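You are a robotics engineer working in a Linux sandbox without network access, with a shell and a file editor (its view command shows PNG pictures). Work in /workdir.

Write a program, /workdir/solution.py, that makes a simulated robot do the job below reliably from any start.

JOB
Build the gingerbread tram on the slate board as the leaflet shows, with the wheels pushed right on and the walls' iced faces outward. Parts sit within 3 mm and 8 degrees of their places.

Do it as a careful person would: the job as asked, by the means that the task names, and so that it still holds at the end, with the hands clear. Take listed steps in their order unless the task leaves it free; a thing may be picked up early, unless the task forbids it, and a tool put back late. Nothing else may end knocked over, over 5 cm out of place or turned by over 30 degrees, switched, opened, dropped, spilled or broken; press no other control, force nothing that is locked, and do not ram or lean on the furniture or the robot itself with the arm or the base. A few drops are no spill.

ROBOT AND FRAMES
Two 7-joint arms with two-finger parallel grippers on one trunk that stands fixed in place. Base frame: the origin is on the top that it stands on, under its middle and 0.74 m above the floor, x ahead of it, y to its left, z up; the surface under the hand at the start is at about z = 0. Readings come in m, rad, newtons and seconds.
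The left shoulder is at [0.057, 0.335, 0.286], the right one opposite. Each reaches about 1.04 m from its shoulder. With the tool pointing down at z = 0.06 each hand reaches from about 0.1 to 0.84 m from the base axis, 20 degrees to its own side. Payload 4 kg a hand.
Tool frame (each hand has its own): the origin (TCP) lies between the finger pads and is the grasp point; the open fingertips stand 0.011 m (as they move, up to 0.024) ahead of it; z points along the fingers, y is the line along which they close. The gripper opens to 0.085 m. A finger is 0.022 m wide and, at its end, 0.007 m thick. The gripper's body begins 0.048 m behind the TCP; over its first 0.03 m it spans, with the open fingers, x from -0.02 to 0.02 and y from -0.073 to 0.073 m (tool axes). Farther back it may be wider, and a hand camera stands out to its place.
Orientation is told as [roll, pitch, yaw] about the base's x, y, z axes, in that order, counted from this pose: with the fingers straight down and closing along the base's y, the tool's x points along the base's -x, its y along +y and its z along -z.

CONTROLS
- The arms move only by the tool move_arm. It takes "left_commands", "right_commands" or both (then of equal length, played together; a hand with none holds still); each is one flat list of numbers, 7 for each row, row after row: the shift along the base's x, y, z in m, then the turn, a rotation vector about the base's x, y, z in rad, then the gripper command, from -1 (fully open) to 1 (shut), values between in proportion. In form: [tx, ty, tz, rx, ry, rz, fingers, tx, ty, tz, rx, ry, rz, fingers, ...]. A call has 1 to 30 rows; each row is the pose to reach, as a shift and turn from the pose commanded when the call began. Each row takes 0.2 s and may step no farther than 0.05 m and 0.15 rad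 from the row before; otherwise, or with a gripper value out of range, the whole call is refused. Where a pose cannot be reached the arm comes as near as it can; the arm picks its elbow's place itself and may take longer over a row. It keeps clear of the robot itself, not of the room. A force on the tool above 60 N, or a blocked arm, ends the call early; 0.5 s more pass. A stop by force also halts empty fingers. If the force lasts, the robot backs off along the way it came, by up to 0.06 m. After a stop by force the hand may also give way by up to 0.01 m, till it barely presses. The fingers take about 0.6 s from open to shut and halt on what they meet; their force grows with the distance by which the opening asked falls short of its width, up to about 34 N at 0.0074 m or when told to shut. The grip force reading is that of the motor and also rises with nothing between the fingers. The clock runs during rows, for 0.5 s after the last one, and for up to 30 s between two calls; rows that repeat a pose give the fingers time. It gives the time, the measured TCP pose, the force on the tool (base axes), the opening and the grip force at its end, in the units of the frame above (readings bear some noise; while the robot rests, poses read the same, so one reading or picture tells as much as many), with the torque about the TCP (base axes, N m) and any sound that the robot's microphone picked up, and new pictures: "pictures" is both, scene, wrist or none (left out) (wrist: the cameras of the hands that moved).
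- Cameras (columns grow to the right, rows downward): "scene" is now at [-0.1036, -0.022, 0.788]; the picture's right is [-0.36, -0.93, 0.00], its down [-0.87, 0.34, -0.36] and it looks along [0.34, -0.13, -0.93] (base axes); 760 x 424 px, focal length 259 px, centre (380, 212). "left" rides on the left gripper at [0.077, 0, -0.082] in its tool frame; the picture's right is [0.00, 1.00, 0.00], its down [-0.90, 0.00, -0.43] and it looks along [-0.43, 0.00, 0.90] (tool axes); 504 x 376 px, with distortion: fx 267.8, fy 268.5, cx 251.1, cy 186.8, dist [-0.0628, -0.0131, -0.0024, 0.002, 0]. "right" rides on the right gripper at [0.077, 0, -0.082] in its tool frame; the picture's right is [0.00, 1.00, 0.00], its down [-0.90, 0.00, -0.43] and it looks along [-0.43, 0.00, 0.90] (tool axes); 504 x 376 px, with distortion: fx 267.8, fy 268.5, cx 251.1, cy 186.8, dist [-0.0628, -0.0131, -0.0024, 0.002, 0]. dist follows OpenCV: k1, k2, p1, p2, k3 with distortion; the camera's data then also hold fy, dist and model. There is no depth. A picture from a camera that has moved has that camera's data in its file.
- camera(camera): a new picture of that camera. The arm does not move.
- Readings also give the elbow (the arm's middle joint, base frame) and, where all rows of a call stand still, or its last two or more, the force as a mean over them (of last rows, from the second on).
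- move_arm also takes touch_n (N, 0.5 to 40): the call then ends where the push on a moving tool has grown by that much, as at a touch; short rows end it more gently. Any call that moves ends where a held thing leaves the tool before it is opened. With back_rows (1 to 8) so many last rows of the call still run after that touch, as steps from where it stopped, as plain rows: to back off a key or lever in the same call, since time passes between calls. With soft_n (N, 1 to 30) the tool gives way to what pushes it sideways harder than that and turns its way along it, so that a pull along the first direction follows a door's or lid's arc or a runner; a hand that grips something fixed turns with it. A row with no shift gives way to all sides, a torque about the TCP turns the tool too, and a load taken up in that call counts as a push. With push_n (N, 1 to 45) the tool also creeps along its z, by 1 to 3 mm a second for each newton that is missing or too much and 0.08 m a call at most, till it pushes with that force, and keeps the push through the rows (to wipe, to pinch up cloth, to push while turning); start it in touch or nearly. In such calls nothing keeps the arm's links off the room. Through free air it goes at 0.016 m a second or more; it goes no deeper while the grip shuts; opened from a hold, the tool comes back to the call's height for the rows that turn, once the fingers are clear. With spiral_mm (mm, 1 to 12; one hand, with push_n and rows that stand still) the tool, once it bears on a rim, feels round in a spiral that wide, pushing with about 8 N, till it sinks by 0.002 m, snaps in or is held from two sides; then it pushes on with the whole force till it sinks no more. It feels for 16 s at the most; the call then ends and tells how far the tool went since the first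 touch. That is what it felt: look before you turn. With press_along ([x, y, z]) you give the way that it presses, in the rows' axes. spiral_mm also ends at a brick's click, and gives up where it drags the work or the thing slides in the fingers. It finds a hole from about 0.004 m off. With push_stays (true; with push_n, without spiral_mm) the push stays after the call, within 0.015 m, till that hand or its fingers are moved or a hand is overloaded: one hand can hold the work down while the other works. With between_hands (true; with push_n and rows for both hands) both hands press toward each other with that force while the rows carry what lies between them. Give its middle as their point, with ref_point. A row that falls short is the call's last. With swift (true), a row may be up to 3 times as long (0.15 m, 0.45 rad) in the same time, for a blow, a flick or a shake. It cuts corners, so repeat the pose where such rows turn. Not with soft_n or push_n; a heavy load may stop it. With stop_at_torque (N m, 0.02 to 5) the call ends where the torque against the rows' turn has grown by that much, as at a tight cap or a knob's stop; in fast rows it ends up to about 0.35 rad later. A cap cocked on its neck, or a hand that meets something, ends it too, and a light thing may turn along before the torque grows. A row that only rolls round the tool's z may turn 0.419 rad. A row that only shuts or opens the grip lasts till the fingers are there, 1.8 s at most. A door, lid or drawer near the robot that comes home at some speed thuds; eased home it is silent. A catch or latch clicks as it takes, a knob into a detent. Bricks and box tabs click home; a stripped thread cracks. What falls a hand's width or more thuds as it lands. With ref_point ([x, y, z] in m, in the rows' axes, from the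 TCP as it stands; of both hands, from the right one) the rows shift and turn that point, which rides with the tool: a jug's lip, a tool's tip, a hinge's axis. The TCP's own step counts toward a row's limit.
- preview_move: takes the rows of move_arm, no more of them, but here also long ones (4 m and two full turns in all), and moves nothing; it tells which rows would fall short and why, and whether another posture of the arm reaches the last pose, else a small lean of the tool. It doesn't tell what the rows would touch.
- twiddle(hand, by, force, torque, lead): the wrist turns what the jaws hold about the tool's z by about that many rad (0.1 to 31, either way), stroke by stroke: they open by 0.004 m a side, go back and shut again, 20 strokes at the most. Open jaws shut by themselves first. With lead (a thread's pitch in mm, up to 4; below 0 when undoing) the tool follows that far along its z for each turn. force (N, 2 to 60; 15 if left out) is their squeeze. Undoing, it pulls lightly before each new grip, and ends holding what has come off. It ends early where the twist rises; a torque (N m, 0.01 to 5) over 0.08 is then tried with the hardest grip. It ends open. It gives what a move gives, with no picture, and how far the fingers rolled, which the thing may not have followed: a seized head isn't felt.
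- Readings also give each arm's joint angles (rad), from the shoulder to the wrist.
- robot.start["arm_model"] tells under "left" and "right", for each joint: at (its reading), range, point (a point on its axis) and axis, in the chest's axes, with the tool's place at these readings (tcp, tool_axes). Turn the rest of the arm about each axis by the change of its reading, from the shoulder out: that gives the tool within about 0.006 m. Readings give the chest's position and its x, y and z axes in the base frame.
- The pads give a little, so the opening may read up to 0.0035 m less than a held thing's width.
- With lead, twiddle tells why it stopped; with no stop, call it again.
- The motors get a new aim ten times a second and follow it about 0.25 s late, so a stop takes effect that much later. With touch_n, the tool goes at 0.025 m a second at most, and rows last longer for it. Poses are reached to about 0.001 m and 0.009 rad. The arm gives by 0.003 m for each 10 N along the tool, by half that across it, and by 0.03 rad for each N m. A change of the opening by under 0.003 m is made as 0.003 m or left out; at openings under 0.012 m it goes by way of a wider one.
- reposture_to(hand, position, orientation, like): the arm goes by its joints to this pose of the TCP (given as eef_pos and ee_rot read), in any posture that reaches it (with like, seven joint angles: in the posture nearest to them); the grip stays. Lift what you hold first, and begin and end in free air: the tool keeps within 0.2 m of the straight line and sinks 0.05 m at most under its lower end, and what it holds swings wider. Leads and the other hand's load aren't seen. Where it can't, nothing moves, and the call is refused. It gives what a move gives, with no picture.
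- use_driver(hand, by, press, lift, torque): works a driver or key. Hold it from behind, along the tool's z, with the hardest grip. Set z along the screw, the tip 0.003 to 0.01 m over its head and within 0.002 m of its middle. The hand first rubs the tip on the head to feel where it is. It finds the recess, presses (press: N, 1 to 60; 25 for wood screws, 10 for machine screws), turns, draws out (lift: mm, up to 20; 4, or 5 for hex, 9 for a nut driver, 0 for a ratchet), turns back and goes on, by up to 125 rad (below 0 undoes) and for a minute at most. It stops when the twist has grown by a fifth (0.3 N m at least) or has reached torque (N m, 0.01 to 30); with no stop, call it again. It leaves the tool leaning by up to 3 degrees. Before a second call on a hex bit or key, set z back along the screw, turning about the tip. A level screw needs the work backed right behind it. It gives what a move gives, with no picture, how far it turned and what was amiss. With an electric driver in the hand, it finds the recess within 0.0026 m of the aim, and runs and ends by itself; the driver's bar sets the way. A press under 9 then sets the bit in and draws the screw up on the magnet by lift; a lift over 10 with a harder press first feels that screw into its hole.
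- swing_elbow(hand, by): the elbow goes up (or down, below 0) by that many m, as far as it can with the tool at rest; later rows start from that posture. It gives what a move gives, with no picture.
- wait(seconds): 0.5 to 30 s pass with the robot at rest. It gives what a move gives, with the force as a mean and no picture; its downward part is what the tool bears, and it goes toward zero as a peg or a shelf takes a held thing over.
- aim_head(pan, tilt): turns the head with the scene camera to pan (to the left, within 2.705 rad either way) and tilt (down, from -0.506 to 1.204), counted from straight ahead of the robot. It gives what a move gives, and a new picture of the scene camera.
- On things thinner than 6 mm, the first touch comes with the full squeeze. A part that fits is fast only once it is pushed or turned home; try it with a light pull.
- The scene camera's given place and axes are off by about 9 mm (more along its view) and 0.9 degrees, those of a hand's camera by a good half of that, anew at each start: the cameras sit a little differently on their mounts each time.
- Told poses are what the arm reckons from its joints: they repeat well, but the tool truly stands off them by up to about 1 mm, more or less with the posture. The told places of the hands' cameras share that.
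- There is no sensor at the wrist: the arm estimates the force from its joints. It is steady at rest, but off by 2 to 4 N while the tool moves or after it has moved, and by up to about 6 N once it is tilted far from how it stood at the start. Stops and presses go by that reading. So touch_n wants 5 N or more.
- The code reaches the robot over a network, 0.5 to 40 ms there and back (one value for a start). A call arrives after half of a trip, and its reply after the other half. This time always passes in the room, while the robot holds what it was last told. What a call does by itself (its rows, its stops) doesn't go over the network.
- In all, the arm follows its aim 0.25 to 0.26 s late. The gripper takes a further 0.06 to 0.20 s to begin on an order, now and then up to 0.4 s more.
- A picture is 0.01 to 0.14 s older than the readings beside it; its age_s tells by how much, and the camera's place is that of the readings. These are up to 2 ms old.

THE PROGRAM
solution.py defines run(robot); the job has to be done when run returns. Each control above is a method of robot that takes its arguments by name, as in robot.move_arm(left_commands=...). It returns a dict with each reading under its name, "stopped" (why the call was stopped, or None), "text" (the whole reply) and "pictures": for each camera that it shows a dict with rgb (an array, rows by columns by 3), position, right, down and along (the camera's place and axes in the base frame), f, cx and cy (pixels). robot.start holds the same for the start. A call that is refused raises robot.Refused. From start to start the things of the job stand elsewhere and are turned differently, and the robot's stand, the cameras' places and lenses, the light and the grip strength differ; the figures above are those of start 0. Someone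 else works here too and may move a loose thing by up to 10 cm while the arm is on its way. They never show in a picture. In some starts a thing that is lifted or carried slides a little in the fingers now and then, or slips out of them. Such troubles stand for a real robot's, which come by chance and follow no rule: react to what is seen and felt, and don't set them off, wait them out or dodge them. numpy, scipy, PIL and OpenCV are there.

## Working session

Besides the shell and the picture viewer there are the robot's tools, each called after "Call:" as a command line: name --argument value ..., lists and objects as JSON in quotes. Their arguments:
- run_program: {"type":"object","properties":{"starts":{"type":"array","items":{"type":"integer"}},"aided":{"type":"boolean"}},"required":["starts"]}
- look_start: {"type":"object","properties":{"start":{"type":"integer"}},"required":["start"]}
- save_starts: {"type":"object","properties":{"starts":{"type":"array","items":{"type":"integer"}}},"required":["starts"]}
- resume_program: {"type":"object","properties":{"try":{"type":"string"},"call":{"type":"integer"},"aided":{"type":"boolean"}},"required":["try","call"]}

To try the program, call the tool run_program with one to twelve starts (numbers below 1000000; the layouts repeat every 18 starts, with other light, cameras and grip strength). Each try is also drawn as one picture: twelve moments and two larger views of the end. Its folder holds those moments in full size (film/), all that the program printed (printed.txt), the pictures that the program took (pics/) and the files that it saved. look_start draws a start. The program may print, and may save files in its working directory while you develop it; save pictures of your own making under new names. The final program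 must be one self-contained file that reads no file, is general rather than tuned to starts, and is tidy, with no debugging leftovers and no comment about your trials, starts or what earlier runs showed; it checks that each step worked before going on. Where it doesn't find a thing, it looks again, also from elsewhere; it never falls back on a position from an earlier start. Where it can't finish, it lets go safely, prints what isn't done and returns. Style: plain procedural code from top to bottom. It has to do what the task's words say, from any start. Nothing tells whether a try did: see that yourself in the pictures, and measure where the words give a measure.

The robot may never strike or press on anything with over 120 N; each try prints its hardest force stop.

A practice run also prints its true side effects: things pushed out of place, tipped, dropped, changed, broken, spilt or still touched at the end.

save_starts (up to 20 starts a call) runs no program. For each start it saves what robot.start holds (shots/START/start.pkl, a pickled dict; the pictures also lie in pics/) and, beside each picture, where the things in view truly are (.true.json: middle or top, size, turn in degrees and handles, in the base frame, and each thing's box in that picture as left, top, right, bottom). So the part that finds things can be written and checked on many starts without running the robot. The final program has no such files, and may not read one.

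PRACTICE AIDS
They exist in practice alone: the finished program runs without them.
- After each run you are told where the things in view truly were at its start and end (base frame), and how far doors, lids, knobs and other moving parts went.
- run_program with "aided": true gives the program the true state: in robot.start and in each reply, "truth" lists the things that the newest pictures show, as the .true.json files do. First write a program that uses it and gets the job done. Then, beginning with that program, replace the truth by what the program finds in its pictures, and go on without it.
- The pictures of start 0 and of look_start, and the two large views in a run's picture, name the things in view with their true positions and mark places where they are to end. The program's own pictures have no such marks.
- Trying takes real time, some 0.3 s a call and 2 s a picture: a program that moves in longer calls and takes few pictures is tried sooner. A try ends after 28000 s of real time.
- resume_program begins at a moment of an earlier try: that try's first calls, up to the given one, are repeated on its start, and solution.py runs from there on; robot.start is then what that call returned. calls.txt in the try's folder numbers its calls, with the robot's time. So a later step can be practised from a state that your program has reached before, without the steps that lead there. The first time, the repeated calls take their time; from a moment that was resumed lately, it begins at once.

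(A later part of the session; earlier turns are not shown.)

```bash
cd /workdir; cat src/e_world.py
```

```text
# ---------------------------------------------------------------- where things are

NOWHERE = frame(9.0)
HALF_TURN = at(yaw=180)
TABLE_SPOTS = [(x, s * y) for x, y in ((0.42, 0.2), (0.15, 0.15), (0.28, 0.48)) for s in BOTH]
SOLID, POSE, CARRIER = {'table': SURROUNDINGS}, {'table': NOWHERE}, {}
for stand, (stand_solid, contents) in STANDING.items():
    SOLID.update({stand: stand_solid, **{name: solid for name, (solid, _) in contents.items()}})
    POSE.update({stand: NOWHERE, **{name: NOWHERE @ own for name, (_, own) in contents.items()}})
    CARRIER.update({name: stand for name in contents})

# How far a fit may stray from its guess: three shifts, then three turns.
ROUGHLY = [15 * MM, 15 * MM, 3 * MM, 0.008, 0.008, 0.15]
ON_TABLE = [3 * MM, 3 * MM, 1.5 * MM, 0.004, 0.004, 0.03]
SLIGHTLY = [0.6 * MM] * 3 + [0.003, 0.003, 0.004]
SHOVED = [4 * MM, 4 * MM, 0.4 * MM, 0.002, 0.002, 0.03]
SEATED = [1 * MM, 1 * MM, 0.5 * MM, 0.02, 0.02, 0.02]
PINCHED = [0.6 * MM, 1.2 * MM, 0.6 * MM, 0.004, 0.01, 0.004]
SLIDING = [2.5 * MM, 0.7 * MM, 3 * MM, 0.004, 0.08, 0.004]
TUMBLED = [10 * MM] * 3 + [0.2] * 3


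def lost(name):
    return POSE[name][0, 3] > NOWHERE[0, 3] / 2


def load_of(carrier):
    return [name for name in CARRIER if CARRIER[name] == carrier]


def group(name):
    """The thing that stands on the table with this one in it, followed by all that it carries."""
    root = CARRIER.get(name, name)
    return [root] + load_of(root)


def as_rigid(names):
    return [(SOLID[name], inv(POSE[names[0]]) @ POSE[name]) for name in names]


def all_but(names):
    return [(SOLID[name], POSE[name]) for name in POSE if name not in names and CARRIER.get(name) not in HANDS]


def put(names, pose):
    """Notes that the first of these things is at this pose, and the others with it."""
    change = pose @ inv(POSE[names[0]])
    POSE.update({name: change @ POSE[name] for name in names})


def least_gap(centres, radii, bodies):
    """The least gap between a heap of balls and the bodies, the robot or the table; below 0 where they overlap."""
    def near(points, box):
        return norm(points - points.clip(box['low'], box['high'])) < radii + 0.01

    gaps = list(centres[:, 2] - radii)
    for solid, pose in [*bodies, (ROBOT_POSTS, np.eye(4))]:
        own = place(inv(pose), centres)
        for p in solid['prisms'] if near(own, solid).any() else ():
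            for u, v, w, radius in np.c_[own[:, p['axes']], radii][near(own[:, p['axes']], p)]:
                beside = -cv2.pointPolygonTest(p['start'].astype(np.float32), (u, v), True)
                beyond = max(p['low'][2] - w, w - p['high'][2])
                gaps.append((np.hypot(beside, beyond) if min(beside, beyond) > 0 else max(beside, beyond)) - radius)
    return min(gaps)


def clearance(pose, opening, bodies, load=()):
    """The least gap around the hand and its load."""
    gap, tip = opening / 2 / MM, fingertip_lead(opening) / MM
    balls = [(x, s * (gap + r), tip - back, r) for s in BOTH for back, r in ((4, 4), (12, 6), (22, 7), (32, 7))
             for x in (r - 11, 0, 11 - r)]
    balls += [(x, s * (gap + y), tip - 0.5, 0.5) for s in BOTH for x in (-10.5, 10.5) for y in (0.5, 6.5)]
    balls += [(0, s * y, z, r) for s in BOTH for y, z, r in ((gap + 16, tip - 48, 16), (52, -66, 22), (18, -68, 20))]
    balls += [(0, 0, -115, 48), (0, 0, -175, 48), (80, 0, -88, 25), (55, 0, -100, 22)]
    balls = np.array(balls + [(*corner / MM, 5) for name in load for corner in corners([(SOLID[name], POSE[name])])]) * MM
    return least_gap(place(pose, balls[:, :3]), balls[:, 3], bodies)


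def awkwardness(hand, pose):
    """How hard it is for the hand to come down to this pose (over 1: no use)."""
    return max(posture(hand, p)[1] for p in (pose, raised(pose, TRAVEL_HEIGHT)))


def free_pose(hand, pose):
    """Whether the hand can take this pose, with room around it and its load."""
    return clearance(pose, FULLY_OPEN, all_but([]), load_of(hand)) > 0.003 and awkwardness(hand, pose) < 1


def clear_way(hand, goal):
    """Whether the hand and its load pass well over everything on their way by the joints to above the goal."""
    stages = np.linspace(NOW[hand + '_joint angles'], posture(hand, raised(goal, TRAVEL_HEIGHT))[0], 24)[1:-1]
    return all(clearance(above(arm_at(hand, joints)[1], -0.015), FULLY_OPEN, all_but([]), load_of(hand)) > 0 for joints in stages)


def swing(hand, goal):
    """Goes up and over to above the goal; if need be, by way of a pose in front of the shoulder, and on in stages."""
    if tool(hand)[2, 3] < TRAVEL_HEIGHT - 0.02 and move(hand, raised(AIM[hand], TRAVEL_HEIGHT)):
        raise Trouble(NOW['stopped'])
    NOTE('swing', hand, clear_way(hand, goal))
    if not (clear_way(hand, goal) and reposture(hand, goal)):
        NOTE('detour')
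        reposture(hand, frame(0.4, SIDE[hand] * 0.2, 0.36, -SIDE[hand] * 0.5) @ DOWN)
        if not reposture(hand, goal):
            NOTE('detour by rows')
            stages = np.linspace(NOW[hand + '_joint angles'], posture(hand, goal)[0], 5)[1:-1]
            for stage in [*(arm_at(hand, joints)[1] for joints in stages), goal]:
                preview(hand, raised(stage, TRAVEL_HEIGHT))
                go(hand, raised(stage, TRAVEL_HEIGHT))


def park(hand):
    spot = frame(0.25, SIDE[hand] * 0.6, 0.36, -SIDE[hand] * 1.2) @ DOWN
    if norm(tool(hand)[:3, 3] - spot[:3, 3]) > 0.03:
        swing(hand, spot)


def travel(hand, goal, *later):
    """Takes the hand to the goal, in a posture from which it can go on to the later poses."""
    park(other(hand))
    swing(hand, goal)
    preview(hand, goal, *later)
    if goal[2, 3] < TRAVEL_HEIGHT:
        go(hand, goal)


def lookouts(hand, pose, distance, asides):
    """Those of the poses behind and beside this one that the hand can take."""
    poses = [behind(pose, distance, aside) for aside in asides]
    return [p for p in poses if free_pose(hand, p)] or [behind(pose, distance)]


def look(hand):
    """A picture from the hand's camera, in which the fingers and what they hold are known to be in the way."""
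    call('camera', camera=hand)
    view = make_view(NOW['pictures'][hand], MOUNT[hand])
    view['hand'], view['tool'] = hand, tool(hand)
    view['hidden'] = [(SOLID[name], tool(h) @ POSE[name]) for h in HANDS for name in load_of(h)]
    view['hidden'] += [(gripper(NOW[h + '_grip_width']), tool(h)) for h in HANDS] + [(WRIST, tool(other(hand)))]
    return view


def looking_at(point, yaw, height, lean):
    """The upright tool pose whose camera is at this height and sees the point at this angle from straight down."""
    return frame(*point[:2], 0, yaw) @ frame(0.077 - height * np.tan(lean), 0, height - 0.082) @ DOWN


def look_down_at(point, height=0.38):
    """A picture of a point on the table from above, with the hand that gets there most easily."""
    options = []
    for hand, turn, lean in itertools.product(HANDS, np.radians(range(0, 360, 45)), (0.3, 0.55)):
        yaw = wrap(yaw_of(POSE['board']) + turn)
        goal = looking_at(point, yaw, height, lean)
        cost = 0.1 * abs(yaw) + 0.5 * abs(np.sin(turn)) + 4 * lean - SIDE[hand] * point[1] + len(load_of(hand))
        if clearance(goal, FULLY_OPEN, all_but([]), load_of(hand)) > 0.008:
            options.append((cost + awkwardness(hand, goal), hand, goal))
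    for _, hand, goal in sorted(options, key=lambda option: option[0])[:4]:
        try:
            travel(hand, goal)
        except Refusal:
            continue
        if not load_of(hand):
            set_fingers(hand, FULLY_OPEN)
        return look(hand)
    raise Trouble('no hand gets there')


def fit(views, names, spread, reaches=(4, 2, 2), guess=None):
    """Fits the pose of these things as one. The spread counts along level axes."""
    guess = POSE[names[0]] if guess is None else guess
    level = frame(*guess[:3, 3], yaw_of(guess))
    found = refine(views, moved(as_rigid(names), inv(level) @ guess), level, spread, all_but(names), reaches)
    return dict(found, pose=found['pose'] @ inv(level) @ guess)


def merit(found):
    return found['count'] * found['share']


def shows(views, names, pose):
    """Whether the colours in the pictures bear out that these things are at this pose."""
    share = favour(views, moved(as_rigid(names), pose), [], all_but(names))
    NOTE('  shows', names[0], share)
    return share > 0.6


def convincing(views, names, found):
    """Whether the fit's edges are there in plenty, or most of them and the colours too, and it isn't a known twin."""
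    if any(solid is SOLID[names[0]] and norm((pose - found['pose'])[:3, 3]) < 8 * MM for solid, pose in all_but(names)):
        return False
    if found['share'] > 0.85 and found['count'] >= 60 or found['share'] > 0.65 and found['count'] >= 200:
        return True
    return found['share'] > 0.5 and found['count'] >= 10 and shows(views, names, found['pose'])


def spot(view, names, last, radius):
    """Finds things that were at the last pose, and may have been shifted and turned since. Gives their fit, or None."""
    best = fit([view], names, ROUGHLY, (8, 4, 2, 2), last)
    if best['share'] < 0.7 or best['count'] < 15:
        attitude = frame(*-last[:2, 3]) @ last
        rest = dict(view, hidden=view['hidden'] + all_but(names))
        for _, pose in search(rest, moved(as_rigid(names), attitude), last[:2, 3], radius, np.radians(range(-90, 90, 10)))[:4]:
            best = max(best, fit([view], names, ROUGHLY, (10, 6, 3, 2), pose @ attitude), key=merit)
    NOTE('  spot', names[0], as_six(inv(last) @ best['pose']) / MM, best['share'], best['count'])
    return best if convincing([view], names, best) else None


def set_right(view, board_as_seen):
    """The view with its camera moved so that it shows the board where the board is known to be."""
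    change = POSE['board'] @ inv(board_as_seen)
    return dict(view, camera=change @ view['camera'], hidden=moved(view['hidden'], change))


def look_from_head():
    """A picture of the whole table, set right by the board once that is known."""
    for hand in HANDS:
        park(hand)
    call('aim_head', pan=0.0, tilt=1.08)
    view = make_view(NOW['pictures']['scene'], np.eye(4))
    found = None if lost('board') else spot(view, group('board'), POSE['board'], 0.04)
    return set_right(view, found['pose']) if found else view


def new_views(points, seen):
    """A new picture of each of these points that a hand can get to."""
    for point in points:
        try:
            seen.append(look_down_at(point))
        except Trouble as trouble:
            print(f'No picture from there: {trouble}')
            continue
        yield seen[-1]


def close_views(points, seen):
    """The two nearest pictures by the hands that show these points; then a new one."""
    clear = [view for view in seen if 'tool' in view and within(view, project(view, points)).all()
             and np.isinf(cast(view['hidden'], view['camera'][:3, 3], points - view['camera'][:3, 3])[0]).all()]
    yield from sorted(clear, key=lambda view: norm(view['camera'][:3, 3] - points.mean(0)))[:2]
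    yield from new_views([points.mean(0)], seen)


def overviews(seen):
    """Pictures of the table to search in: the head's, then the hands'. The head's is kept first among the seen ones."""
    if not seen:
        seen.append(look_from_head())
    yield seen[0]
    yield from new_views(TABLE_SPOTS, seen)


def find(name, seen):
    """Searches the whole table for a thing that stands on it, and makes sure of it with a hand's camera."""
    names = group(name)
    put(names, NOWHERE)
    two_faced = 'wall' in name or name == 'board' and len(names) > 1
    yaws = np.radians(range(-30, 31, 6) if name == 'leaflet' else range(0, 360 if two_faced else 180, 12))
    for overview in overviews(seen):
        for score, guess in search_table(dict(overview, hidden=overview['hidden'] + all_but(names)), as_rigid(names), yaws):
            NOTE('guess', name, float(score), guess[:2, 3] / MM)
            for view in [overview] if name == 'leaflet' else close_views(corners(moved(as_rigid(names), guess)), seen):
                fits = [spot(view, names, guess @ turn, 0.05) for turn in (np.eye(4), HALF_TURN)[:1 + two_faced]]
                best = max(filter(None, fits), key=merit, default=None)
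                if best and best['share'] > 0.65:
                    put(names, best['pose'])
                    return
    raise Unseen(f'the {name} is nowhere to be seen')


def look_around(point, height):
    """Pictures of a point from above and from the corners around it, compared with all that is known to be there."""
    views = []
    try:
        views.append(look_down_at(point, height))
        hand = views[0]['hand']
        middle = AIM[hand]
        for ahead, aside in ((0.2, 0.4), (-0.3, 0.4), (-0.3, -0.4), (0.2, -0.4)):
            corner = middle @ frame(ahead * height, aside * height)
            if all(free_pose(hand, shifted(corner, k * (AIM[hand] - corner)[:3, 3])) for k in (0, 0.33, 0.67)):
                if move(hand, corner):
                    raise Trouble(NOW['stopped'])
                views.append(look(hand))
    except Trouble as trouble:
        print(f'No picture from there: {trouble}')
    SHOW('around', views)
    return [with_gains(view, all_but([])) for view in views]


def fit_fallen(views, name, point):
    """Fits the part, in whatever attitude, around this point. Gives the fit that accounts best for the pictures, or None."""
    def judged(guess):
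        found = fit(views, [name], TUMBLED, (5, 3, 2, 2), guess)
        pose = found['pose'][None]
        return dict(found, gain=gain(views, surface, pose[:, :3, :3], pose[:, :3, 3])[0] * found['share'] ** 0.5)

    solid, surface = SOLID[name], skin(SOLID[name])
    middle = frame(*(solid['low'] + solid['high']) / 2)
    fits = [judged(guess) for guess in tumble(views, solid, point)[:10]]
    best = max(fits, key=lambda found: found['gain'])
    fits += [judged(best['pose'] @ middle @ at(yaw=yaw, roll=roll) @ inv(middle)) for yaw in (0, 180) for roll in (0, 180)]
    best = max(fits, key=lambda found: found['gain'])
    NOTE('fallen', name, (round(best['share'], 2), best['count']), place(best['pose'] @ middle, [0, 0, 0]) / MM, 'up', best['pose'][2, :3], [(round(f['share'], 2), int(f['gain'] * 1e4)) for f in fits])
    return best if best['count'] >= 30 and convincing(views, [name], best) else None


def find_fallen(name, near):
    """Searches for a part that may lie anywhere and anyhow, beginning near this point."""
    for centre in [near, *TABLE_SPOTS]:
        for point in strays(look_around(centre, 0.38), SOLID[name], centre, 0.25):
            views = look_around(point, point[2] + 0.25)
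            SHOW(name + ' close', views)
            for closer in strays(views, SOLID[name], point, 0.12)[:1]:
                found = fit_fallen(views, name, closer)
                if found:
                    POSE[name] = found['pose']
                    SHOW(name + ' fallen', views)
                    return
    raise Unseen(f'the {name} is nowhere to be seen')


def calibrate(hand):
    """Learns how the hand's camera sits on its mount from pictures of the board, taken from several sides."""
    views, edges = [], []
    for yaw, height, lean, aside in ((-1.5, 0.36, 0.25, 0), (-0.1, 0.26, 0.4, 0.1),
                                     (1.3, 0.26, 0.25, 0), (-2.9, 0.26, 0.4, -0.1)):
        centred = looking_at(POSE['board'][:3, 3], SIDE[hand] * yaw, height, lean)
        travel(hand, lookouts(hand, centred, 0, (SIDE[hand] * aside, -SIDE[hand] * aside))[0])
        view = look(hand)
        found = spot(view, ['board'], POSE['board'], 0.12)
        if found is None:
            raise Trouble('the board is not where it was seen')
        found = fit([view], ['board'], [5 * MM] * 3 + [0.03] * 3, guess=found['pose'])
        views.append(view)
        edges.append(match_edges(view, BOARD, found['pose'], view['hidden'], 2))
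        POSE['board'] = frame(*found['pose'][:2, 3], 0, yaw_of(found['pose']))

    def errors(x):
        return np.concatenate([misfit(view, found, POSE['board'] @ nudge(x[6:]), view['told'] @ nudge(x[:6]))
                               for view, found in zip(views, edges)])

    x, spread = np.zeros(12), np.array([6 * MM] * 3 + [0.012] * 3 + [20 * MM, 20 * MM, 0.02 * MM, 0.001, 0.001, 0.1])
    for tolerance in (20, 1.5):
        x = solve(errors, np.concatenate([found['weight'] for found in edges]), x, spread, tolerance)
    NOTE('calibrate', hand, x / MM, np.median(np.abs(errors(x))), len(errors(x)))
    if np.mean(np.abs(errors(x)) < 1.5) < 0.85:
        raise Trouble('the pictures of the board disagree')
    MOUNT[hand] = nudge(x[:6])
    POSE['board'] = POSE['board'] @ nudge(x[6:])
    return [dict(view, camera=view['told'] @ MOUNT[hand]) for view in views]


def survey():
    """Sets both hands' cameras right and finds the things on the table."""
    seen, waiting = [], list(HANDS)
    for _ in range(6):
        try:
            if lost('board'):
                find('board', [])
            while waiting:
                seen += calibrate(waiting[0])
                waiting.pop(0)
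            seen.insert(0, look_from_head())
            break
        except Trouble as trouble:
            print(f'Looking again: {trouble}')
            POSE['board'] = NOWHERE
    else:
        raise Trouble('the cameras could not be set right')
    for name in list(STANDING)[1:]:
        try:
            find(name, seen)
        except Trouble as trouble:
            print(f'Left for later: {trouble}')
    POSE['table'] = table_pose(seen[0])
    SHOW('survey', seen)
```

```bash
cd /workdir; sed -n 1,380p src/f_build.py
```

```text
# ---------------------------------------------------------------- choosing a grip

# 'in': how far from home the part first touches the tram and where it has caught (mm), and the push that it needs (N).
# 'ends': how far its openings lie from its middle (mm).
# 'grip': the force with which to hold it (N). The signs and the roof are soft: a hard grip would narrow their slots.
# 'holds', best first: the point between the pads, the axis along which they close, the part's width there, how far the
# fingertips may go beyond the point, and by how much they squeeze at first (mm).
KINDS = {
    'wheel': {'in': (15, 7, 11), 'ends': 0, 'grip': 12.5,
              'holds': [((0, 0, 0), 'x', 28, 7, 5), ((0, 0, 8), 'y', 11, 10, 5)]},
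    'floor': {'in': (13, 7.5, 14), 'ends': 32, 'grip': 12.5,
              'holds': [*[((x, 0, 5), 'y', 54, 8, 5) for x in (0, 45, -45)], ((0, 20, 5), 'z', 10, 6, 5)]},
    'end wall': {'in': (14, 6, 12), 'ends': 0, 'grip': 12.5,
                 'holds': [((0, 0, 44), 'x', 74, 7, 5), ((0, 0, 56), 'y', 6, 9, 3), ((0, 0, 0), 'y', 6, 9, 3),
                           *[((s * 26, 0, 30), 'z', 60, 7, 5) for s in BOTH]]},
    'side wall': {'in': (60, 22, 12), 'ends': 70, 'grip': 12.5,
                  'holds': [*[((x, 0, z), 'y', 6, 14, 3) for z in (53, 7) for x in (0, 40, -40)],
                            *[((x, 0, 30), 'z', 60, 7, 3.5) for x in (20, -20, 58, -58)]]},
    'roof': {'in': (16, 8, 12), 'ends': 70, 'grip': 12.5,
             'holds': [((0, 0, 13), 'y', 30, 6, 2), *[((s * 45, 0, 3), 'y', 56, 8, 2.5) for s in BOTH],
                       ((0, 22, 3), 'z', 6, 6, 3)]},
    'sign': {'in': (10, 2, 11), 'ends': 0, 'grip': 8.5,
             'holds': [((0, 0, 9), axis, width, 8, 2.5) for axis, width in (('x', 34), ('y', 15), ('z', 18))]},
    'pantograph': {'in': (13, 5, 11), 'ends': 0, 'grip': 12.5,
                   'holds': [((0, 0, 24), 'y', 6, 10, 3), ((0, 0, 19), 'slant', 39, 7, 3.5), ((0, 0, 19), 'x', 50, 7, 3.5),
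                             ((0, 0, 12.5), 'z', 51, 7, 3.5), ((0, 0, -6), 'x', 16, 4, 2.5), ((0, 0, -5), 'y', 6, 12, 3)]}}
CLOSING = {'x': at(yaw=90), 'y': at(), 'z': at(roll=90), 'slant': at(pitch=39) @ at(yaw=90)}
ASIDES = (0, 8.3, -8.3, 11.5, -11.5)
OPEN_AIR = frame(1, 0, 1)
GRIP_STIFFNESS = 5.5 / MM
ATTEMPTS = 12
SETBACKS = 6

# Guesses at a slide in the fingers (mm down, degrees of swing), and shifts (mm) for a part that has missed its opening.
SLIDES = [(0, 0), (4, 0), (2, 7), (2, -7), (9, 0), (2, 15), (2, -15), (8, 10), (8, -10), (-5, 0), (0, 25), (0, -25)]
PECKS = [(0, 0), (0, 0), (1.2, 0), (-1.2, 0), (0, 1.1), (0, -1.1), (2.3, 0), (-2.3, 0)]

# The leaflet's steps: the part, its place on the board, and the parts that take it.
STEPS = [*[(f'wheel {k + 1}', at(x, y, 31.4, 0 if y > 0 else 180), ['board'])
           for k, (x, y) in enumerate(rectangle(64, 39.4))],
         ('floor', at(0, 0, 46), ['board']),
         ('end wall 1', at(70, 0, 56, -90), ['floor']), ('end wall 2', at(-70, 0, 56, 90), ['floor']),
         ('side wall 1', at(0, 23, 56), ['end wall 1', 'end wall 2']),
         ('side wall 2', at(0, -23, 56, 180), ['end wall 1', 'end wall 2']),
         ('roof', at(0, 0, 116), ['end wall 1', 'end wall 2', 'side wall 1', 'side wall 2']),
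         ('sign 1', at(70, 0, 122, -90), ['roof', 'end wall 1']), ('sign 2', at(-70, 0, 122, 90), ['roof', 'end wall 2']),
         ('pantograph', at(0, 0, 136), ['roof'])]
PLACE = {'board': np.eye(4), **{name: pose for name, pose, _ in STEPS}}
SUPPORTS = {name: supports for name, _, supports in STEPS}


def kind(name):
    return name.rstrip(' 1234')


def alike_turns(name):
    """The turns that leave the part as it looks."""
    if kind(name) == 'wheel':
        return [at(yaw=yaw, pitch=spin) for yaw in (0, 180) for spin in range(0, 360, 45)]
    return [np.eye(4)] if 'wall' in name else [np.eye(4), HALF_TURN]


def grips(name, hand):
    """Every way for the hand to hold the part. It is cheaper with the camera on the side of the outer face."""
    for (rank, (centre, axis, width, depth, squeeze)), (k, turn), lean, aside, flip in itertools.product(
            enumerate(KINDS[kind(name)]['holds']), enumerate(alike_turns(name)), range(0, 360, 15), ASIDES, (0, 180)):
        hold = at(*centre) @ CLOSING[axis] @ at(pitch=lean) @ at(aside, yaw=flip) @ DOWN
        hold = behind(hold, fingertip_lead(width * MM) - depth * MM)
        for play in (16, 9):
            yield {'key': (hand, rank, k, lean, aside, flip), 'hand': hand, 'turn': turn, 'hold': hold, 'width': width * MM,
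                   'depth': depth * MM, 'opening': min((width + play) * MM, FULLY_OPEN), 'closed': (width - squeeze) * MM,
                   'cost': 0.6 * (rank > 0) + 0.012 * aside ** 2 + 0.3 * (play < 16) + 0.8 * max(-hold[1, 0], 0)}


def cleared(name, grip, stations, obstacles=()):
    """The grip made just shallow enough to touch nothing but the part at each of these poses of it, and its cost then."""
    def gaps(back, openings, own):
        return (clearance(behind(pose @ grip['hold'], back), opening, [*bodies, (SOLID[name], pose @ own)])
                for opening in openings for pose in stations)

    def fits(back):
        return all(gap > 0.7 * MM for gap in gaps(back, (grip['opening'], grip['width'] + 2 * MM), np.eye(4)))

    back, bodies = grip['depth'], [*all_but([name]), *obstacles]
    if not fits(back):
        return dict(grip, cost=np.inf)
    for step in (8 * MM, 4 * MM, 2 * MM, 1 * MM, 0.5 * MM):
        if back - step > -0.1 * MM and fits(back - step):
            back -= step
    hold = behind(grip['hold'], back)
    room = min(gaps(back + 4 * MM, [grip['opening']], NOWHERE))
    cost = grip['cost'] + 0.6 * (back / grip['depth']) ** 2 + 100 * max(4 * MM - room, 0)
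    cost += 2 * sum(awkwardness(grip['hand'], pose @ hold) for pose in stations if pose[2, 3] < OPEN_AIR[2, 3] / 2)
    return dict(grip, hold=hold, cost=cost)


def by_cost(options, judge, limit):
    """The options from the cheapest up. The judge adds the cost that takes long to work out, once an option may be next."""
    queue = sorted((option['cost'], k, False, option) for k, option in enumerate(options))
    while queue and queue[0][0] < limit:
        _, k, judged, option = heapq.heappop(queue)
        if judged:
            yield option
        else:
            option = judge(option)
            heapq.heappush(queue, (option['cost'], k, True, option))


def choose_second_grip(name, first, held):
    """The other hand's best grip, fit for its place, on a part that is held at this pose in the first grip."""
    end = POSE['board'] @ PLACE[name]
    giving_hand = [(solid, OPEN_AIR) for solid in (gripper(first['width']), gripper(first['opening']), WRIST)]
    options = [dict(grip, cost=grip['cost'] + 3 * tilt(end @ grip['hold']), final=True)
               for grip in grips(name, other(first['hand'])) if tilt(end @ grip['hold']) < 0.6]
    return next(by_cost(options, lambda grip: cleared(name, grip, [OPEN_AIR @ held @ grip['turn'], end], giving_hand), 4), None)


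def choose_grip(name, tried, barred):
    """The best hand and hold for the part as it lies: one that also reaches its place, or else one to pass it on from.

    It shuns the grips that were tried, and the ways round in which a hand could not get there."""
    options, end = [], POSE['board'] @ PLACE[name]
    for grip in itertools.chain(*(grips(name, hand) for hand in HANDS)):
        start = POSE[name] @ grip['turn']
        leans = tilt(start @ grip['hold']), tilt(end @ grip['hold'])
        cost = grip['cost'] + 1.5 * leans[0] + 0.5 * abs(start[1, 3] - SIDE[grip['hand']] * 0.3)
        cost += sum(0.3 * (key == grip['key']) + 0.2 * (key[0] == grip['hand']) for key in tried)
        cost += sum(hand == grip['hand'] and facing @ (start @ grip['hold'])[:3, 0] > 0.8 for hand, facing in barred)
        if leans[0] < 0.9:
            options.append(dict(grip, cost=cost + 2.5, final=False))
        if leans[0] < 0.9 and leans[1] < 0.6:
            options.append(dict(grip, cost=cost + 1.5 * leans[1], final=True))
    for grip in by_cost(options, lambda grip: cleared(name, grip, [POSE[name] @ grip['turn'], end][:1 + grip['final']]), 9):
        if grip['final'] or choose_second_grip(name, grip, inv(grip['turn'] @ grip['hold'])):
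            NOTE('grip', name, grip['key'], grip['cost'], grip['final'], grip['hold'][:3, 3] / MM)
            return grip
    return None


# ---------------------------------------------------------------- taking a part

def lose(name):
    CARRIER.pop(name, None)
    POSE[name] = NOWHERE


def close_on(name, grip, pose):
    """Brings the open fingers round the part, which is at this pose, and closes them gently."""
    hand, goal, force = grip['hand'], pose @ grip['hold'], KINDS[kind(name)]['grip']
    move(hand, goal, step=0.005, touch_n=10)
    if norm((tool(hand) - goal)[:3, 3]) > 3 * MM:
        raise Trouble(f'the fingers have met something on their way to the {name}')
    width = set_fingers(hand, grip['closed'])
    NOTE('width', width / MM, NOW[hand + '_finger_force'], NOW[hand + '_ft_force'])
    for _ in range(3):
        if NOW[hand + '_finger_force'] > force - 2:
            break
        firmer = OPENING[hand] - (force - NOW[hand + '_finger_force']) / GRIP_STIFFNESS
        set_fingers(hand, width + 3 * MM)
        width = set_fingers(hand, firmer)
        NOTE('firmer', width / MM, NOW[hand + '_finger_force'])
    if not holding(hand) or width > grip['width'] + 2 * MM:
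        raise Trouble(f'the fingers have missed the {name}')
    POSE[name], CARRIER[name] = inv(tool(hand)) @ pose, hand


def measure(name, hand, hold, hover):
    """Finds the part anew from beside and above it, as someone may have moved it or its holder."""
    names, planned = group(name), POSE[name] @ hold
    aside = 0.06 * np.sign(planned[:3, 1] @ POSE[name][:3, 1] + 0.5)
    travel(hand, lookouts(hand, planned, 0.08, (aside, -aside))[0], planned)
    views = [look(hand)]
    found = spot(views[0], names, POSE[names[0]], 0.13)
    if found is None:
        SHOW(name + ' unseen', views)
        put(names, NOWHERE)
        raise Trouble(f'the {names[0]} is not where it was seen')
    put(names, found['pose'])
    change = way_between(planned, POSE[name] @ hold)
    if norm(change[:3]) > 10 * MM or norm(change[3:]) > 0.15:
        raise Trouble(f'the {names[0]} has been moved')
    turned = POSE[name] @ HALF_TURN
    if 'wall holder' in names[0] and favour(views, [(SOLID[name], turned)], [(SOLID[name], POSE[name])], all_but([name])) > 0.5:
        POSE[name] = turned
        raise Trouble(f'the {name} has its iced face the other way')

    go(hand, behind(POSE[name] @ hold, max(hover, 0.07)), behind(POSE[name] @ hold, hover))
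    views.append(look(hand))
    if fit(views[1:], names, ON_TABLE)['share'] < 0.4:
        SHOW(name + ' gone', views)
        raise Trouble(f'the {names[0]} has been moved')
    put(names, fit(views, names, ON_TABLE)['pose'])
    found = fit(views, [name], SEATED)
    NOTE('part', name, as_six(inv(POSE[name]) @ found['pose']) / MM, found['share'], found['count'], 'z', POSE[names[0]][2, 3] / MM)
    if found['share'] < 0.5:
        SHOW(name + ' unclear', views)
        lose(name)
        raise Trouble(f'the {name} is not as expected')
    POSE[name] = found['pose']
    SHOW(name + ' pick', views)


def pick(name, grip, just_seen):
    """Takes the part and lifts it. One that has just been seen from all round needs only a glance."""
    hand, hold = grip['hand'], grip['turn'] @ grip['hold']
    hover = fingertip_lead(grip['opening']) + 8 * MM - corners([(SOLID[name], inv(hold))])[:, 2].min()
    OPENING[hand] = grip['opening']
    if just_seen:
        travel(hand, behind(POSE[name] @ hold, max(hover, 0.07)), POSE[name] @ hold)
        go(hand, behind(POSE[name] @ hold, hover))
        found = fit([look(hand)], [name], SEATED, (6, 3, 2))
        NOTE('glance', name, as_six(inv(POSE[name]) @ found['pose']) / MM, found['share'], found['count'])
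        if found['share'] > 0.6:
            POSE[name] = found['pose']
    else:
        measure(name, hand, hold, hover)
    grip['from'], grip['holder'] = POSE[name] @ grip['turn'], CARRIER.get(name)
    go(hand, behind(POSE[name] @ hold, hover))
    close_on(name, grip, grip['from'])
    go(hand, above(AIM[hand], 0.025), step=0.004)


def release(hand):
    """Opens the fingers a little and draws them back from whatever they held."""
    for name in load_of(hand):
        POSE[name] = tool(hand) @ POSE[name] if holding(hand) else NOWHERE
        del CARRIER[name]
    set_fingers(hand, max(NOW[hand + '_grip_width'] + 9 * MM, 15 * MM))
    move(hand, behind(AIM[hand], 0.05), step=0.015)


def meetings(name, giver, grip):
    """Poses high over the table in which the giver can hold the part out and the other hand can take this grip, best first."""
    def judge(option):
        poses = (giver, option['give']), (grip['hand'], option['take'])
        if min(clearance(pose, FULLY_OPEN, all_but([]), load_of(hand)) for hand, pose in poses) < 0.01:
            return dict(option, cost=np.inf)
        strain = sum(posture(hand, behind(pose, back))[1] for hand, pose in poses for back in (0, 0.12))
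        return dict(option, cost=option['cost'] + strain)

    options = []
    for heading, lean, spin in itertools.product((60, 90, 120), (55, 80), range(0, 360, 45)):
        give = frame(0.38, 0, 0.29) @ at(yaw=SIDE[giver] * heading) @ at(pitch=lean) @ at(yaw=spin) @ DOWN
        take = give @ POSE[name] @ grip['turn'] @ grip['hold']
        options.append({'give': give, 'take': take, 'cost': tilt(take)})
    return by_cost(options, judge, 6)


def hand_over(name, old):
    """Passes the part to the other hand, in a grip that suits its place. Gives that grip."""
    giver, taker = old['hand'], other(old['hand'])
    go(giver, raised(AIM[giver], TRAVEL_HEIGHT))
    follow(name, giver, [look(giver)])
    grip = choose_second_grip(name, old, POSE[name])
    for meeting in itertools.islice(meetings(name, giver, grip), 8) if grip else ():
        give, take = meeting['give'], meeting['take']
        NOTE('second grip', grip['key'], grip['cost'], meeting['cost'])
        OPENING[taker] = grip['opening']
        try:
            travel(giver, behind(give, 0.12), give)
            swing(taker, behind(take, 0.12))
            preview(taker, take)
            break
        except Refusal as refusal:
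            print(f'No handing over there: {refusal}')
    else:
        raise Trouble(f'the other hand has no way to take the {name}')

    go(giver, give)
    go(taker, behind(take, 0.05))
    SHOW(name + ' meet', [look(taker), look(giver)])
    try:
        close_on(name, grip, tool(giver) @ POSE[name] @ grip['turn'])
    except Trouble:
        release(taker)
        raise
    set_fingers(giver, old['opening'])
    move(giver, behind(give, 0.12), step=0.015)
    bottom = corners([(SOLID[name], old['from'])])[:, 2].min()
    grip['from'] = frame(*old['from'][:2, 3], bottom - SOLID[name]['low'][2], yaw_of(POSE['board'] @ PLACE[name]))
    return grip


def thin(hand):
    """Whether the hand holds a part by its faces, so that its own camera sees only a narrow side."""
    return NOW[hand + '_grip_width'] < 20 * MM


def look_across(hand):
    """A picture of the hand's load over the tram, taken from the side by the other hand, if it can get there."""
    watcher, centre = other(hand), tool(hand)
    if norm((tool(watcher) - centre)[:3, 3]) > 0.3:
        options = []
        for yaw in -SIDE[watcher] * np.radians(range(40, 141, 20)):
            pose = raised(frame(*centre[:3, 3], yaw) @ frame(-0.16, 0, 0.12, pitch=-0.35) @ DOWN, TRAVEL_HEIGHT)
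            if clearance(pose, FULLY_OPEN, all_but([])) > 0.01:
                options.append((posture(watcher, pose)[1] + 2 * abs(pose[:3, 1] @ centre[:3, 1]) ** 2, pose))
        for _, pose in sorted(options, key=lambda option: option[0])[:3]:
            OPENING[watcher] = FULLY_OPEN
            try:
                swing(watcher, pose)
                break
            except Trouble as trouble:
                print(f'No picture from there: {trouble}')
        else:
            return []
    view = look(watcher)
    found = fit([view], group('board'), ON_TABLE, (6, 3, 2, 2))
    NOTE('across', as_six(inv(POSE['board']) @ found['pose']) / MM, found['share'], found['count'])
    return [set_right(view, found['pose'])] if found['share'] > 0.5 else []


def follow(name, hand, views):
    """Fits the part's pose in the fingers, where it may have slid or swung between the pads. False if it can't be made out."""
    if not holding(hand):
        raise Trouble(f'the {name} has slipped out of the fingers')
    pads = behind(views[0]['tool'], 8 * MM - fingertip_lead(NOW[hand + '_grip_width']))
    part, others = [(SOLID[name], inv(pads) @ views[0]['tool'] @ POSE[name])], all_but([])
    bare = [dict(view, hidden=[body for body in view['hidden'] if body[0] is not SOLID[name]]) for view in views]
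    best = steady = refine(bare, part, pads, PINCHED, others, (4, 2, 2))
    edge_on = thin(hand) and len(views) == 1
    for k, (depth, pitch) in enumerate([] if edge_on else SLIDES):
        if best['share'] > (0.9 if k < 4 else 0.65):
            break
        slid = refine(bare, part, pads @ at(z=depth, pitch=pitch), SLIDING, others, (9, 4, 2, 2))
        if (merit(slid) > max(1.15 * merit(steady), merit(best)) and slid['share'] > 0.5
                and favour(bare, moved(part, slid['pose']), moved(part, steady['pose']), others) > 0.5):
            best = slid
    NOTE('held' if best is steady else 'SLID', name, as_six(inv(pads) @ best['pose']) / MM, best['share'], best['count'], steady['share'], len(views))
    POSE[name] = inv(views[0]['tool']) @ best['pose'] @ part[0][1]
    return edge_on or best['share'] > 0.45 or best['share'] > 0.3 and favour(bare, moved(part, best['pose']), [], others) > 0.7


def pushes(name):
    """Level pushes on the part's sides that nothing blocks, first those that leave it the most room, from the robot too."""
    def room(way):
        spots = (points + way)[:, :2]
        return np.minimum(obstacles.query(spots)[0], 0.02).mean() + 0.3 * min(posts.query(spots.mean(0))[0], 0.1)

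    def judge(option):
        deepest = min(least_gap(points + k * option['way'], np.zeros(len(points)), others) for k in (0.3, 0.65, 1))
        return option if deepest > resting - 2 * MM else dict(option, cost=np.inf)

    others, (points, _, areas) = all_but([name]), skin(SOLID[name])
    points, sideways = place(POSE[name], points), areas @ POSE[name][:3, :3].T / norm(areas)[:, None] * (1, 1, 0)
    edges = edge_points(others)
    obstacles = KDTree(edges[edges[:, 2] > points[:, 2].min() + 4 * MM, :2])
    posts = KDTree(edge_points([(ROBOT_POSTS, np.eye(4))])[:, :2])
    resting, options = least_gap(points, np.zeros(len(points)), others), []
    flanks = {(*(point // 0.012), *side.round(1)): (point, side) for point, side in zip(points, sideways) if norm(side) > 0.6}
    for (point, side), length, slant in itertools.product(flanks.values(), (0.025, 0.05, 0.085), (0, 35, -35)):
        way = place(at(yaw=slant), -length * side / norm(side))
        lever = abs(np.cross(point - points.mean(0), way)[2]) / length
        if np.all(np.abs(place(inv(POSE['table']), point + way)[:2]) < TABLE_SIZE / 2 * MM - 0.1):
            options.append({'point': point, 'way': way, 'cost': 0.012 * length + 0.1 * lever + 0.002 * bool(slant) - room(way)})
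    return by_cost(options, judge, 0.01 - room(0))


def push_clear(name, pushed):
    """Pushes a fallen part away from whatever hems it in, with the shut fingers, and not where it was pushed before."""
    def judge(option):
        pose = option['pose']
        if (any(clearance(behind(pose, back), 0, all_but([])) < 1 * MM for back in (0, 0.015, 0.04))
                or any(clearance(shifted(pose, k * way), 0, all_but([name])) < 1 * MM for k in (0.4, 0.8, 1.2))):
            return dict(option, cost=np.inf)
        return dict(option, cost=option['cost'] + sum(awkwardness(option['hand'], p) for p in (pose, shifted(pose, way))))

    untried = (option for option in pushes(name) if all(norm(option['point'] - old) > 0.015 for old in pushed))
    for option in itertools.islice(untried, 100):
        point, way = option['point'], option['way']
        tips = frame(*point, np.arctan2(way[1], way[0])) @ at(-18, 0, -1)
        leans = [(-3, 0, 0), (0, 0, 0), (3, 0, 0), (4, -20, 0), (4, 0, 20), (4, 0, -20), (6, 0, 35), (6, 0, -35)]
        options = [{'hand': hand, 'pose': tips @ at(z=z, pitch=pitch, roll=roll) @ at(yaw=yaw) @ behind(DOWN, fingertip_lead(0)),
                    'cost': z / 10 + 0.2 * (yaw % 180 == 0) + 0.5 * abs(point[1] - SIDE[hand] * 0.3)}
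                   for hand, (z, pitch, roll), yaw in itertools.product(HANDS, leans, range(0, 360, 90))]
        best = next(by_cost(options, judge, 2.5), None)
        if best:
            break
```

```bash
cd /workdir; sed -n 380,730p src/f_build.py
```

```text
            break
    else:
        raise Trouble(f'there is no way to get at the {name}')
    hand, pose = best['hand'], best['pose']
    pushed.append(point)
    NOTE('drag', name, hand, best['cost'], place(inv(POSE[name]), point) / MM, way / MM, tilt(pose))
    OPENING[hand] = 0
    travel(hand, behind(pose, 0.1), pose, shifted(pose, way))
    set_fingers(hand, 0)
    if not move(hand, pose, step=0.005, touch_n=8):
        move(hand, shifted(pose, way * (1 + 9 * MM / norm(way))), step=0.004, touch_n=10)
    NOTE('dragged', (tool(hand) - pose)[:3, 3] / MM, NOW[hand + '_ft_force'], NOW['stopped'])
    move(hand, behind(shifted(AIM[hand], -3 * MM * way / norm(way)), 0.05), step=0.01)


# ---------------------------------------------------------------- setting a part in

def way_out(name):
    """The direction in which the part would come off the tram."""
    return POSE['board'][:3, :3] @ PLACE[name][:3, 1 if kind(name) == 'wheel' else 2]


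def to_do():
    return [name for name, _, _ in STEPS if CARRIER.get(name) != 'board']


def covered(name):
    """Whether a later part sits on or over this one, and so holds and hides it."""
    return any(name in SUPPORTS[part] or (kind(name), part) == ('wheel', 'floor') for part in load_of('board'))


def note_gaps(views):
    """Strikes off, from the top down, the parts that were set in but are no longer in their places."""
    for name, _, _ in STEPS[::-1]:
        if name not in to_do() and not covered(name) and favour(views, [(SOLID[name], POSE[name])], [], all_but([name])) < 0.3:
            print(f'The {name} has come off.')
            NOTE('GONE', name)
            SHOW(name + ' off', views)
            lose(name)


def look_at_place(name, hand, clear):
    """Carries the part over the tram and takes pictures from both sides of its place."""
    tram = group('board')
    for _ in range(3):
        if lost('board'):
            find('board', [])
        board = POSE['board']
        home = board @ PLACE[name] @ inv(POSE[name])
        poses = lookouts(hand, shifted(home, way_out(name) * clear), 0.05, (0.085, -0.085))
        travel(hand, *poses, home)
        views = [look(hand)]
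        follow(name, hand, views)
        found = spot(views[0], tram, board, 0.13)
        put(tram, found['pose'] if found else NOWHERE)
        if norm(corners([(BOARD, board)]) - corners([(BOARD, POSE['board'])])).max() < 15 * MM:
            for pose in poses[1:]:
                go(hand, pose)
                views.append(look(hand))
            put(tram, fit(views, tram, ON_TABLE)['pose'])
            return [set_right(view, fit([view], tram, SLIGHTLY, (2, 2))['pose']) for view in views]
        SHOW(name + ' no board', views)
    raise Trouble('the board does not stay in sight')


def judge_place(name, views):
    """Where the part belongs, judged by the parts that take it."""
    supports = SUPPORTS[name]
    near = fit(views, supports, [0.5 * MM] * 3 + [0.004, 0.004, 0.008], (2, 2))
    NOTE('place', POSE['board'][:3, 3] / MM, as_six(inv(POSE[supports[0]]) @ near['pose']) / MM, near['share'], near['count'])
    return near['pose'] @ inv(PLACE[supports[0]]) @ PLACE[name]


def look_closely(name, hand, earlier):
    """Measures the tram and the part in the fingers anew. Gives the part's place, or None if either is unclear."""
    view, before = look(hand), POSE['board']
    found = fit([view], group('board'), SHOVED, (12, 6, 3, 2))
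    if found['share'] < 0.5:
        SHOW(name + ' lost tram', [view])
        return None
    put(group('board'), found['pose'])
    earlier[:] = [set_right(old, before) for old in earlier]
    views = [view] + (look_across(hand) if thin(hand) or KINDS[kind(name)]['ends'] or name == 'pantograph' else [])
    clear = follow(name, hand, views)
    SHOW(name + ' place', views)
    return judge_place(name, earlier + [view]) if clear else None


def line_up(hand, goal, tip, out):
    """The arm stops anywhere within its dead band, so it comes in anew till the part's tip is right over its place."""
    for k in range(5):
        off = place(goal, tip) - place(tool(hand), tip)
        if k and norm(np.cross(off, out)) < (0.22 + 0.05 * k) * MM:
            break
        aim = shifted(goal, place(goal, tip) - goal[:3, 3] - tool(hand)[:3, :3] @ tip) if k else goal
        go(hand, shifted(aim, (2 * out + 1.5 * np.array([np.cos(2.4 * k), np.sin(2.4 * k), 0]) + UP) * MM), aim)


def at_distance(hand, home, out, distance):
    """The commanded pose, moved along the way out till it is so far from home."""
    return shifted(AIM[hand], out * (distance - (AIM[hand] - home)[:3, 3] @ out))


def push(hand, home, out, distance, force):
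    """Pushes gently along the way in till the part is so far from home, or bears. Gives the distance that is left."""
    move(hand, at_distance(hand, home, out, distance), step=0.001, touch_n=force)
    NOTE('pushed', POSE['board'][:3, :3].T @ (tool(hand) - home)[:3, 3] / MM, NOW[hand + '_ft_force'])
    return (tool(hand) - home)[:3, 3] @ out


def has_caught(name, pose, goal):
    """Whether the part, at this pose, has entered at both its ends and stands straight."""
    ends = np.outer(BOTH, [KINDS[kind(name)]['ends'] * MM, 0, 0])
    off, out = place(pose, ends) - place(goal, ends), way_out(name)
    NOTE('caught', name, off @ out / MM, norm(np.cross(off, out)) / MM, norm(way_between(goal, pose)[3:]))
    return (max(off @ out) < (KINDS[kind(name)]['in'][1] + 3.7) * MM and norm(np.cross(off, out)).max() < 4 * MM
            and norm(way_between(goal, pose)[3:]) < 0.12)


def insert(name, hand):
    """Starts the part into its opening, makes sure by sight that it has caught, and pushes it home."""
    touch, catch, force = np.multiply(KINDS[kind(name)]['in'], (MM, MM, 1))
    earlier = look_at_place(name, hand, touch + 5 * MM)
    note_gaps(earlier)
    if to_do()[0] != name:
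        raise Trouble(f'the {to_do()[0]} has to go on first')
    entry = above(shifted(judge_place(name, earlier) @ inv(POSE[name]), way_out(name) * (touch + 4 * MM)), 4 * MM)
    go(hand, above(entry, 0.03), entry)
    for along, across in PECKS:
        goal = look_closely(name, hand, earlier)
        if goal is None:
            raise Trouble(f'the {name} and its place are not both to be seen')
        home, out = goal @ inv(POSE[name]), way_out(name)
        NOTE('finger room', clearance(home, NOW[hand + '_grip_width'], all_but([])) / MM)
        if clearance(home, NOW[hand + '_grip_width'], all_but([])) < -1.2 * MM:
            raise Trouble(f'the {name} has shifted so far in the fingers that they are in its way')
        home = shifted(home, (along * np.cross(out, home[:3, 1]) + across * home[:3, 1]) * MM)
        tip = place(POSE[name], [0, 0, 0 if kind(name) == 'wheel' else SOLID[name]['low'][2]])
        line_up(hand, shifted(home, out * (touch + 3 * MM)), tip, out)
        push(hand, home, out, catch, 9)
        goal = look_closely(name, hand, earlier)
        if goal is not None and has_caught(name, tool(hand) @ POSE[name], goal):
            if push(hand, goal @ inv(POSE[name]), out, -2.5 * MM, force) < 4 * MM:
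                return
        go(hand, at_distance(hand, home, out, touch + 6 * MM), step=0.004)
    raise Trouble(f'the {name} does not go in')


def off_place(name, pose, goal):
    """How far the part at this pose stands proud, and how far astray it is otherwise; a turn of 7 degrees counts as 3 mm."""
    way = min((way_between(goal, pose @ turn) for turn in alike_turns(name)), key=lambda way: norm(way[3:]))
    return way[:3] @ way_out(name), max(norm(np.cross(way[:3], way_out(name))), 0.025 * norm(way[3:]))


def check(name, hand):
    """Measures by sight how far off its place the part is: infinitely far, if it isn't seen there."""
    park(other(hand))
    tram, views = group('board'), []
    for pose in lookouts(hand, AIM[hand], 0.03, (0.07, -0.07)):
        go(hand, pose)
        views.append(look(hand))
    found = fit(views, tram, ON_TABLE)
    if found['share'] < 0.5:
        put(tram, NOWHERE)
        return np.inf
    put(tram, found['pose'])
    views = [set_right(view, fit([view], tram, SLIGHTLY, (2, 2))['pose']) for view in views]
    goal = judge_place(name, views)
    spread = [0.7 * MM, 3 * MM, 0.7 * MM] if kind(name) == 'wheel' else [0.7 * MM, 0.7 * MM, 3 * MM]
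    found = fit(views, [name], spread + [0.03] * 3, (8, 4, 2), goal)
    there = found['share'] > 0.3 and shows(views, [name], found['pose'])
    NOTE('CHECK', name, as_six(inv(goal) @ found['pose']) / MM, found['share'], found['count'], there)
    SHOW(name + ' check', views)
    if not there:
        return np.inf
    POSE[name] = found['pose']
    note_gaps(views)
    return max(off_place(name, found['pose'], goal))


def press(name):
    """Pushes a part that stands proud home with the fingertips, as pulling it off could take others along. Gives the hand."""
    def cost(option):
        hand, pose = option
        camera_inside = pose[:3, 0] @ end[:3, 1] < 0
        return awkwardness(hand, pose) + 0.3 * camera_inside + 9 * (clearance(pose, opening, all_but([name])) < 0)

    touch, _, force = np.multiply(KINDS[kind(name)]['in'], (MM, MM, 1))
    opening, end = 12 * MM, POSE['board'] @ PLACE[name]
    tips = at(0, 15.6, -4.6, roll=-25) if kind(name) == 'wheel' else frame(z=SOLID[name]['high'][2])
    poses = [end @ tips @ at(yaw=yaw) @ behind(DOWN, fingertip_lead(opening)) for yaw in (90, -90)]
    hand, pose = min(itertools.product(HANDS, poses), key=cost)
    start = shifted(pose, way_out(name) * (touch + 8 * MM))
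    OPENING[hand] = opening
    travel(hand, start, pose)
    move(hand, shifted(pose, way_out(name) * -2.5 * MM), step=0.001, touch_n=force)
    NOTE('PRESS', name, hand, (tool(hand) - pose)[:3, 3] @ way_out(name) / MM, NOW[hand + '_ft_force'])
    go(hand, start, raised(start, pose[2, 3] + 0.06), step=0.01)
    set_fingers(hand, 0.05)
    return hand


def is_home(name):
    """Whether a part that had to be searched for sits in its place after all, or does so once it is pressed."""
    proud, astray = off_place(name, POSE[name], POSE['board'] @ PLACE[name])
    NOTE('is home', name, proud / MM, astray / MM)
    if max(abs(proud), astray) < 2 * MM:
        return True
    return astray < 3 * MM and -3 * MM < proud < (KINDS[kind(name)]['in'][0] - 1) * MM and check(name, press(name)) < 3 * MM


# ---------------------------------------------------------------- the job

def free_spots(name, hand, pose):
    """Poses like this one for the part that the hand holds, on the bare table and with room all round, best first."""
    def judge(option):
        return dict(option, cost=option['cost'] + awkwardness(hand, option['pose'] @ inv(POSE[name])))

    box = corners([(SOLID[name], pose)])
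    lying = frame(*-box[:, :2].mean(0), -box[:, 2].min()) @ pose
    taken = KDTree(edge_points([*all_but([]), (ROBOT_POSTS, np.eye(4))])[:, :2])
    options = [{'pose': frame(x, y, 0, yaw) @ lying, 'cost': norm([x - 0.3, y - SIDE[hand] * 0.15])}
               for x, y in itertools.product(np.arange(0.1, 0.5, 0.03), np.arange(-0.5, 0.5, 0.03))
               if taken.query((x, y))[0] > norm(np.ptp(box[:, :2], axis=0)) / 2 + 0.05 for yaw in np.radians(range(0, 360, 90))]
    return (option['pose'] for option in by_cost(options, judge, 1.5))


def put_back(name, grip):
    """Sets the part down where it was taken or, if the hand cannot get there as it holds the part, on a free spot."""
    hand = grip['hand']
    for pose in itertools.chain([grip['from']], itertools.islice(free_spots(name, hand, grip['from']), 12)):
        goal = pose @ inv(POSE[name])
        if clearance(above(goal, 0.012), grip['opening'], all_but([])) < -1 * MM:
            continue
        try:
            travel(hand, above(goal, 0.03), goal)
            break
        except Refusal as refusal:
            print(f'No setting down there: {refusal}')
    else:
        raise Trouble(f'there is nowhere to set the {name} down')
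    move(hand, above(goal, -2 * MM), step=0.002, touch_n=8)
    release(hand)
    if pose is grip['from'] and grip.get('holder') and not lost(name):
        POSE[name], CARRIER[name] = pose, grip['holder']


def locate(name, near):
    """Finds the board and the part again if they are lost. True if the part had to be searched for on its own."""
    if lost('board'):
        find('board', [])
    if lost(name) and name in CARRIER:
        find(CARRIER[name], [])
    if not lost(name):
        return False
    find_fallen(name, near)
    if kind(name) == 'wheel':
        POSE[name] = POSE[name] @ frame(pitch=np.arctan2(POSE[name][2, 0], POSE[name][2, 2]))
    return True


def build(name):
    """Sets one part in, and begins again from whatever state a mishap leaves. False if an earlier step has come undone."""
    grip, misses, searches, near = None, 0, 0, POSE['board'][:3, 3]
    tried, barred, pushed = [], [], []
    for _ in range(ATTEMPTS):
        try:
            if grip and not (load_of(grip['hand']) and holding(grip['hand'])):
                release(grip['hand'])
            elif grip and (tried.count(grip['key']) % 2 == 0 or to_do()[0] != name):
                put_back(name, grip)
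            if to_do()[0] != name:
                return False
            if CARRIER.get(name) not in HANDS:
                grip, misses = None, misses + 1
                just_seen = locate(name, near)
                near = POSE[name][:3, 3]
                if just_seen and is_home(name):
                    return True
                grip = choose_grip(name, tried, barred)
                if not grip:
                    push_clear(name, pushed)
                    raise Trouble(f'the {name} was hemmed in')
                pick(name, grip, just_seen)
                misses = 0
            if not grip['final']:
                grip = hand_over(name, grip)
            insert(name, grip['hand'])
            release(grip['hand'])
            fault = check(name, grip['hand'])
            if 2 * MM < fault < np.inf:
                fault = check(name, press(name))
            if fault < 3 * MM:
                return True
            lose(name)
            raise Trouble(f'the {name} does not sit in its place')
        except Trouble as trouble:
            print(f'Trouble with the {name}: {trouble}')
            NOTE('TROUBLE', name, trouble)
            searches += isinstance(trouble, Unseen)
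            if searches == 2:
                break
            if grip:
                SHOW(name + ' trouble', [look(grip['hand'])])
                tried.append(grip['key'])
            if grip and not misses:
                near = tool(grip['hand'])[:3, 3]
            elif grip and isinstance(trouble, Refusal):
                barred.append((grip['hand'], (POSE[name] @ grip['turn'] @ grip['hold'])[:3, 0]))
            if misses and misses % 3 == 0 and CARRIER.get(name) not in HANDS:
                lose(name)
            elif not grip:
                put(group(name), NOWHERE)
    if CARRIER.get(name) in HANDS:
        put_back(name, grip)
    raise Trouble(f'the {name} could not be set in')


def finish():
    """Takes the hands out of the way and tells what is left to do."""
    for hand in HANDS:
        try:
            if load_of(hand):
                move(hand, above(AIM[hand], -AIM[hand][2, 3]), step=0.015, touch_n=8)
                release(hand)
            park(hand)
        except Trouble as trouble:
            print(f'The {hand} hand stays where it is: {trouble}')
    print('Not done: ' + ', '.join(to_do()) if to_do() else 'The tram is built.')


def run(robot):
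    NOW.update(robot.start, robot=robot)
    AIM.update({hand: tool(hand) for hand in HANDS})
    try:
        survey()
        for _ in range(len(STEPS) + SETBACKS):
            name = next(iter(to_do()), None)
            if name and build(name):
                POSE[name], CARRIER[name] = POSE['board'] @ PLACE[name], 'board'
    except Exception as trouble:
        NOTE('STOP', __import__('traceback').format_exc())
        print(f'Stopping: {trouble}')
    finish()
```

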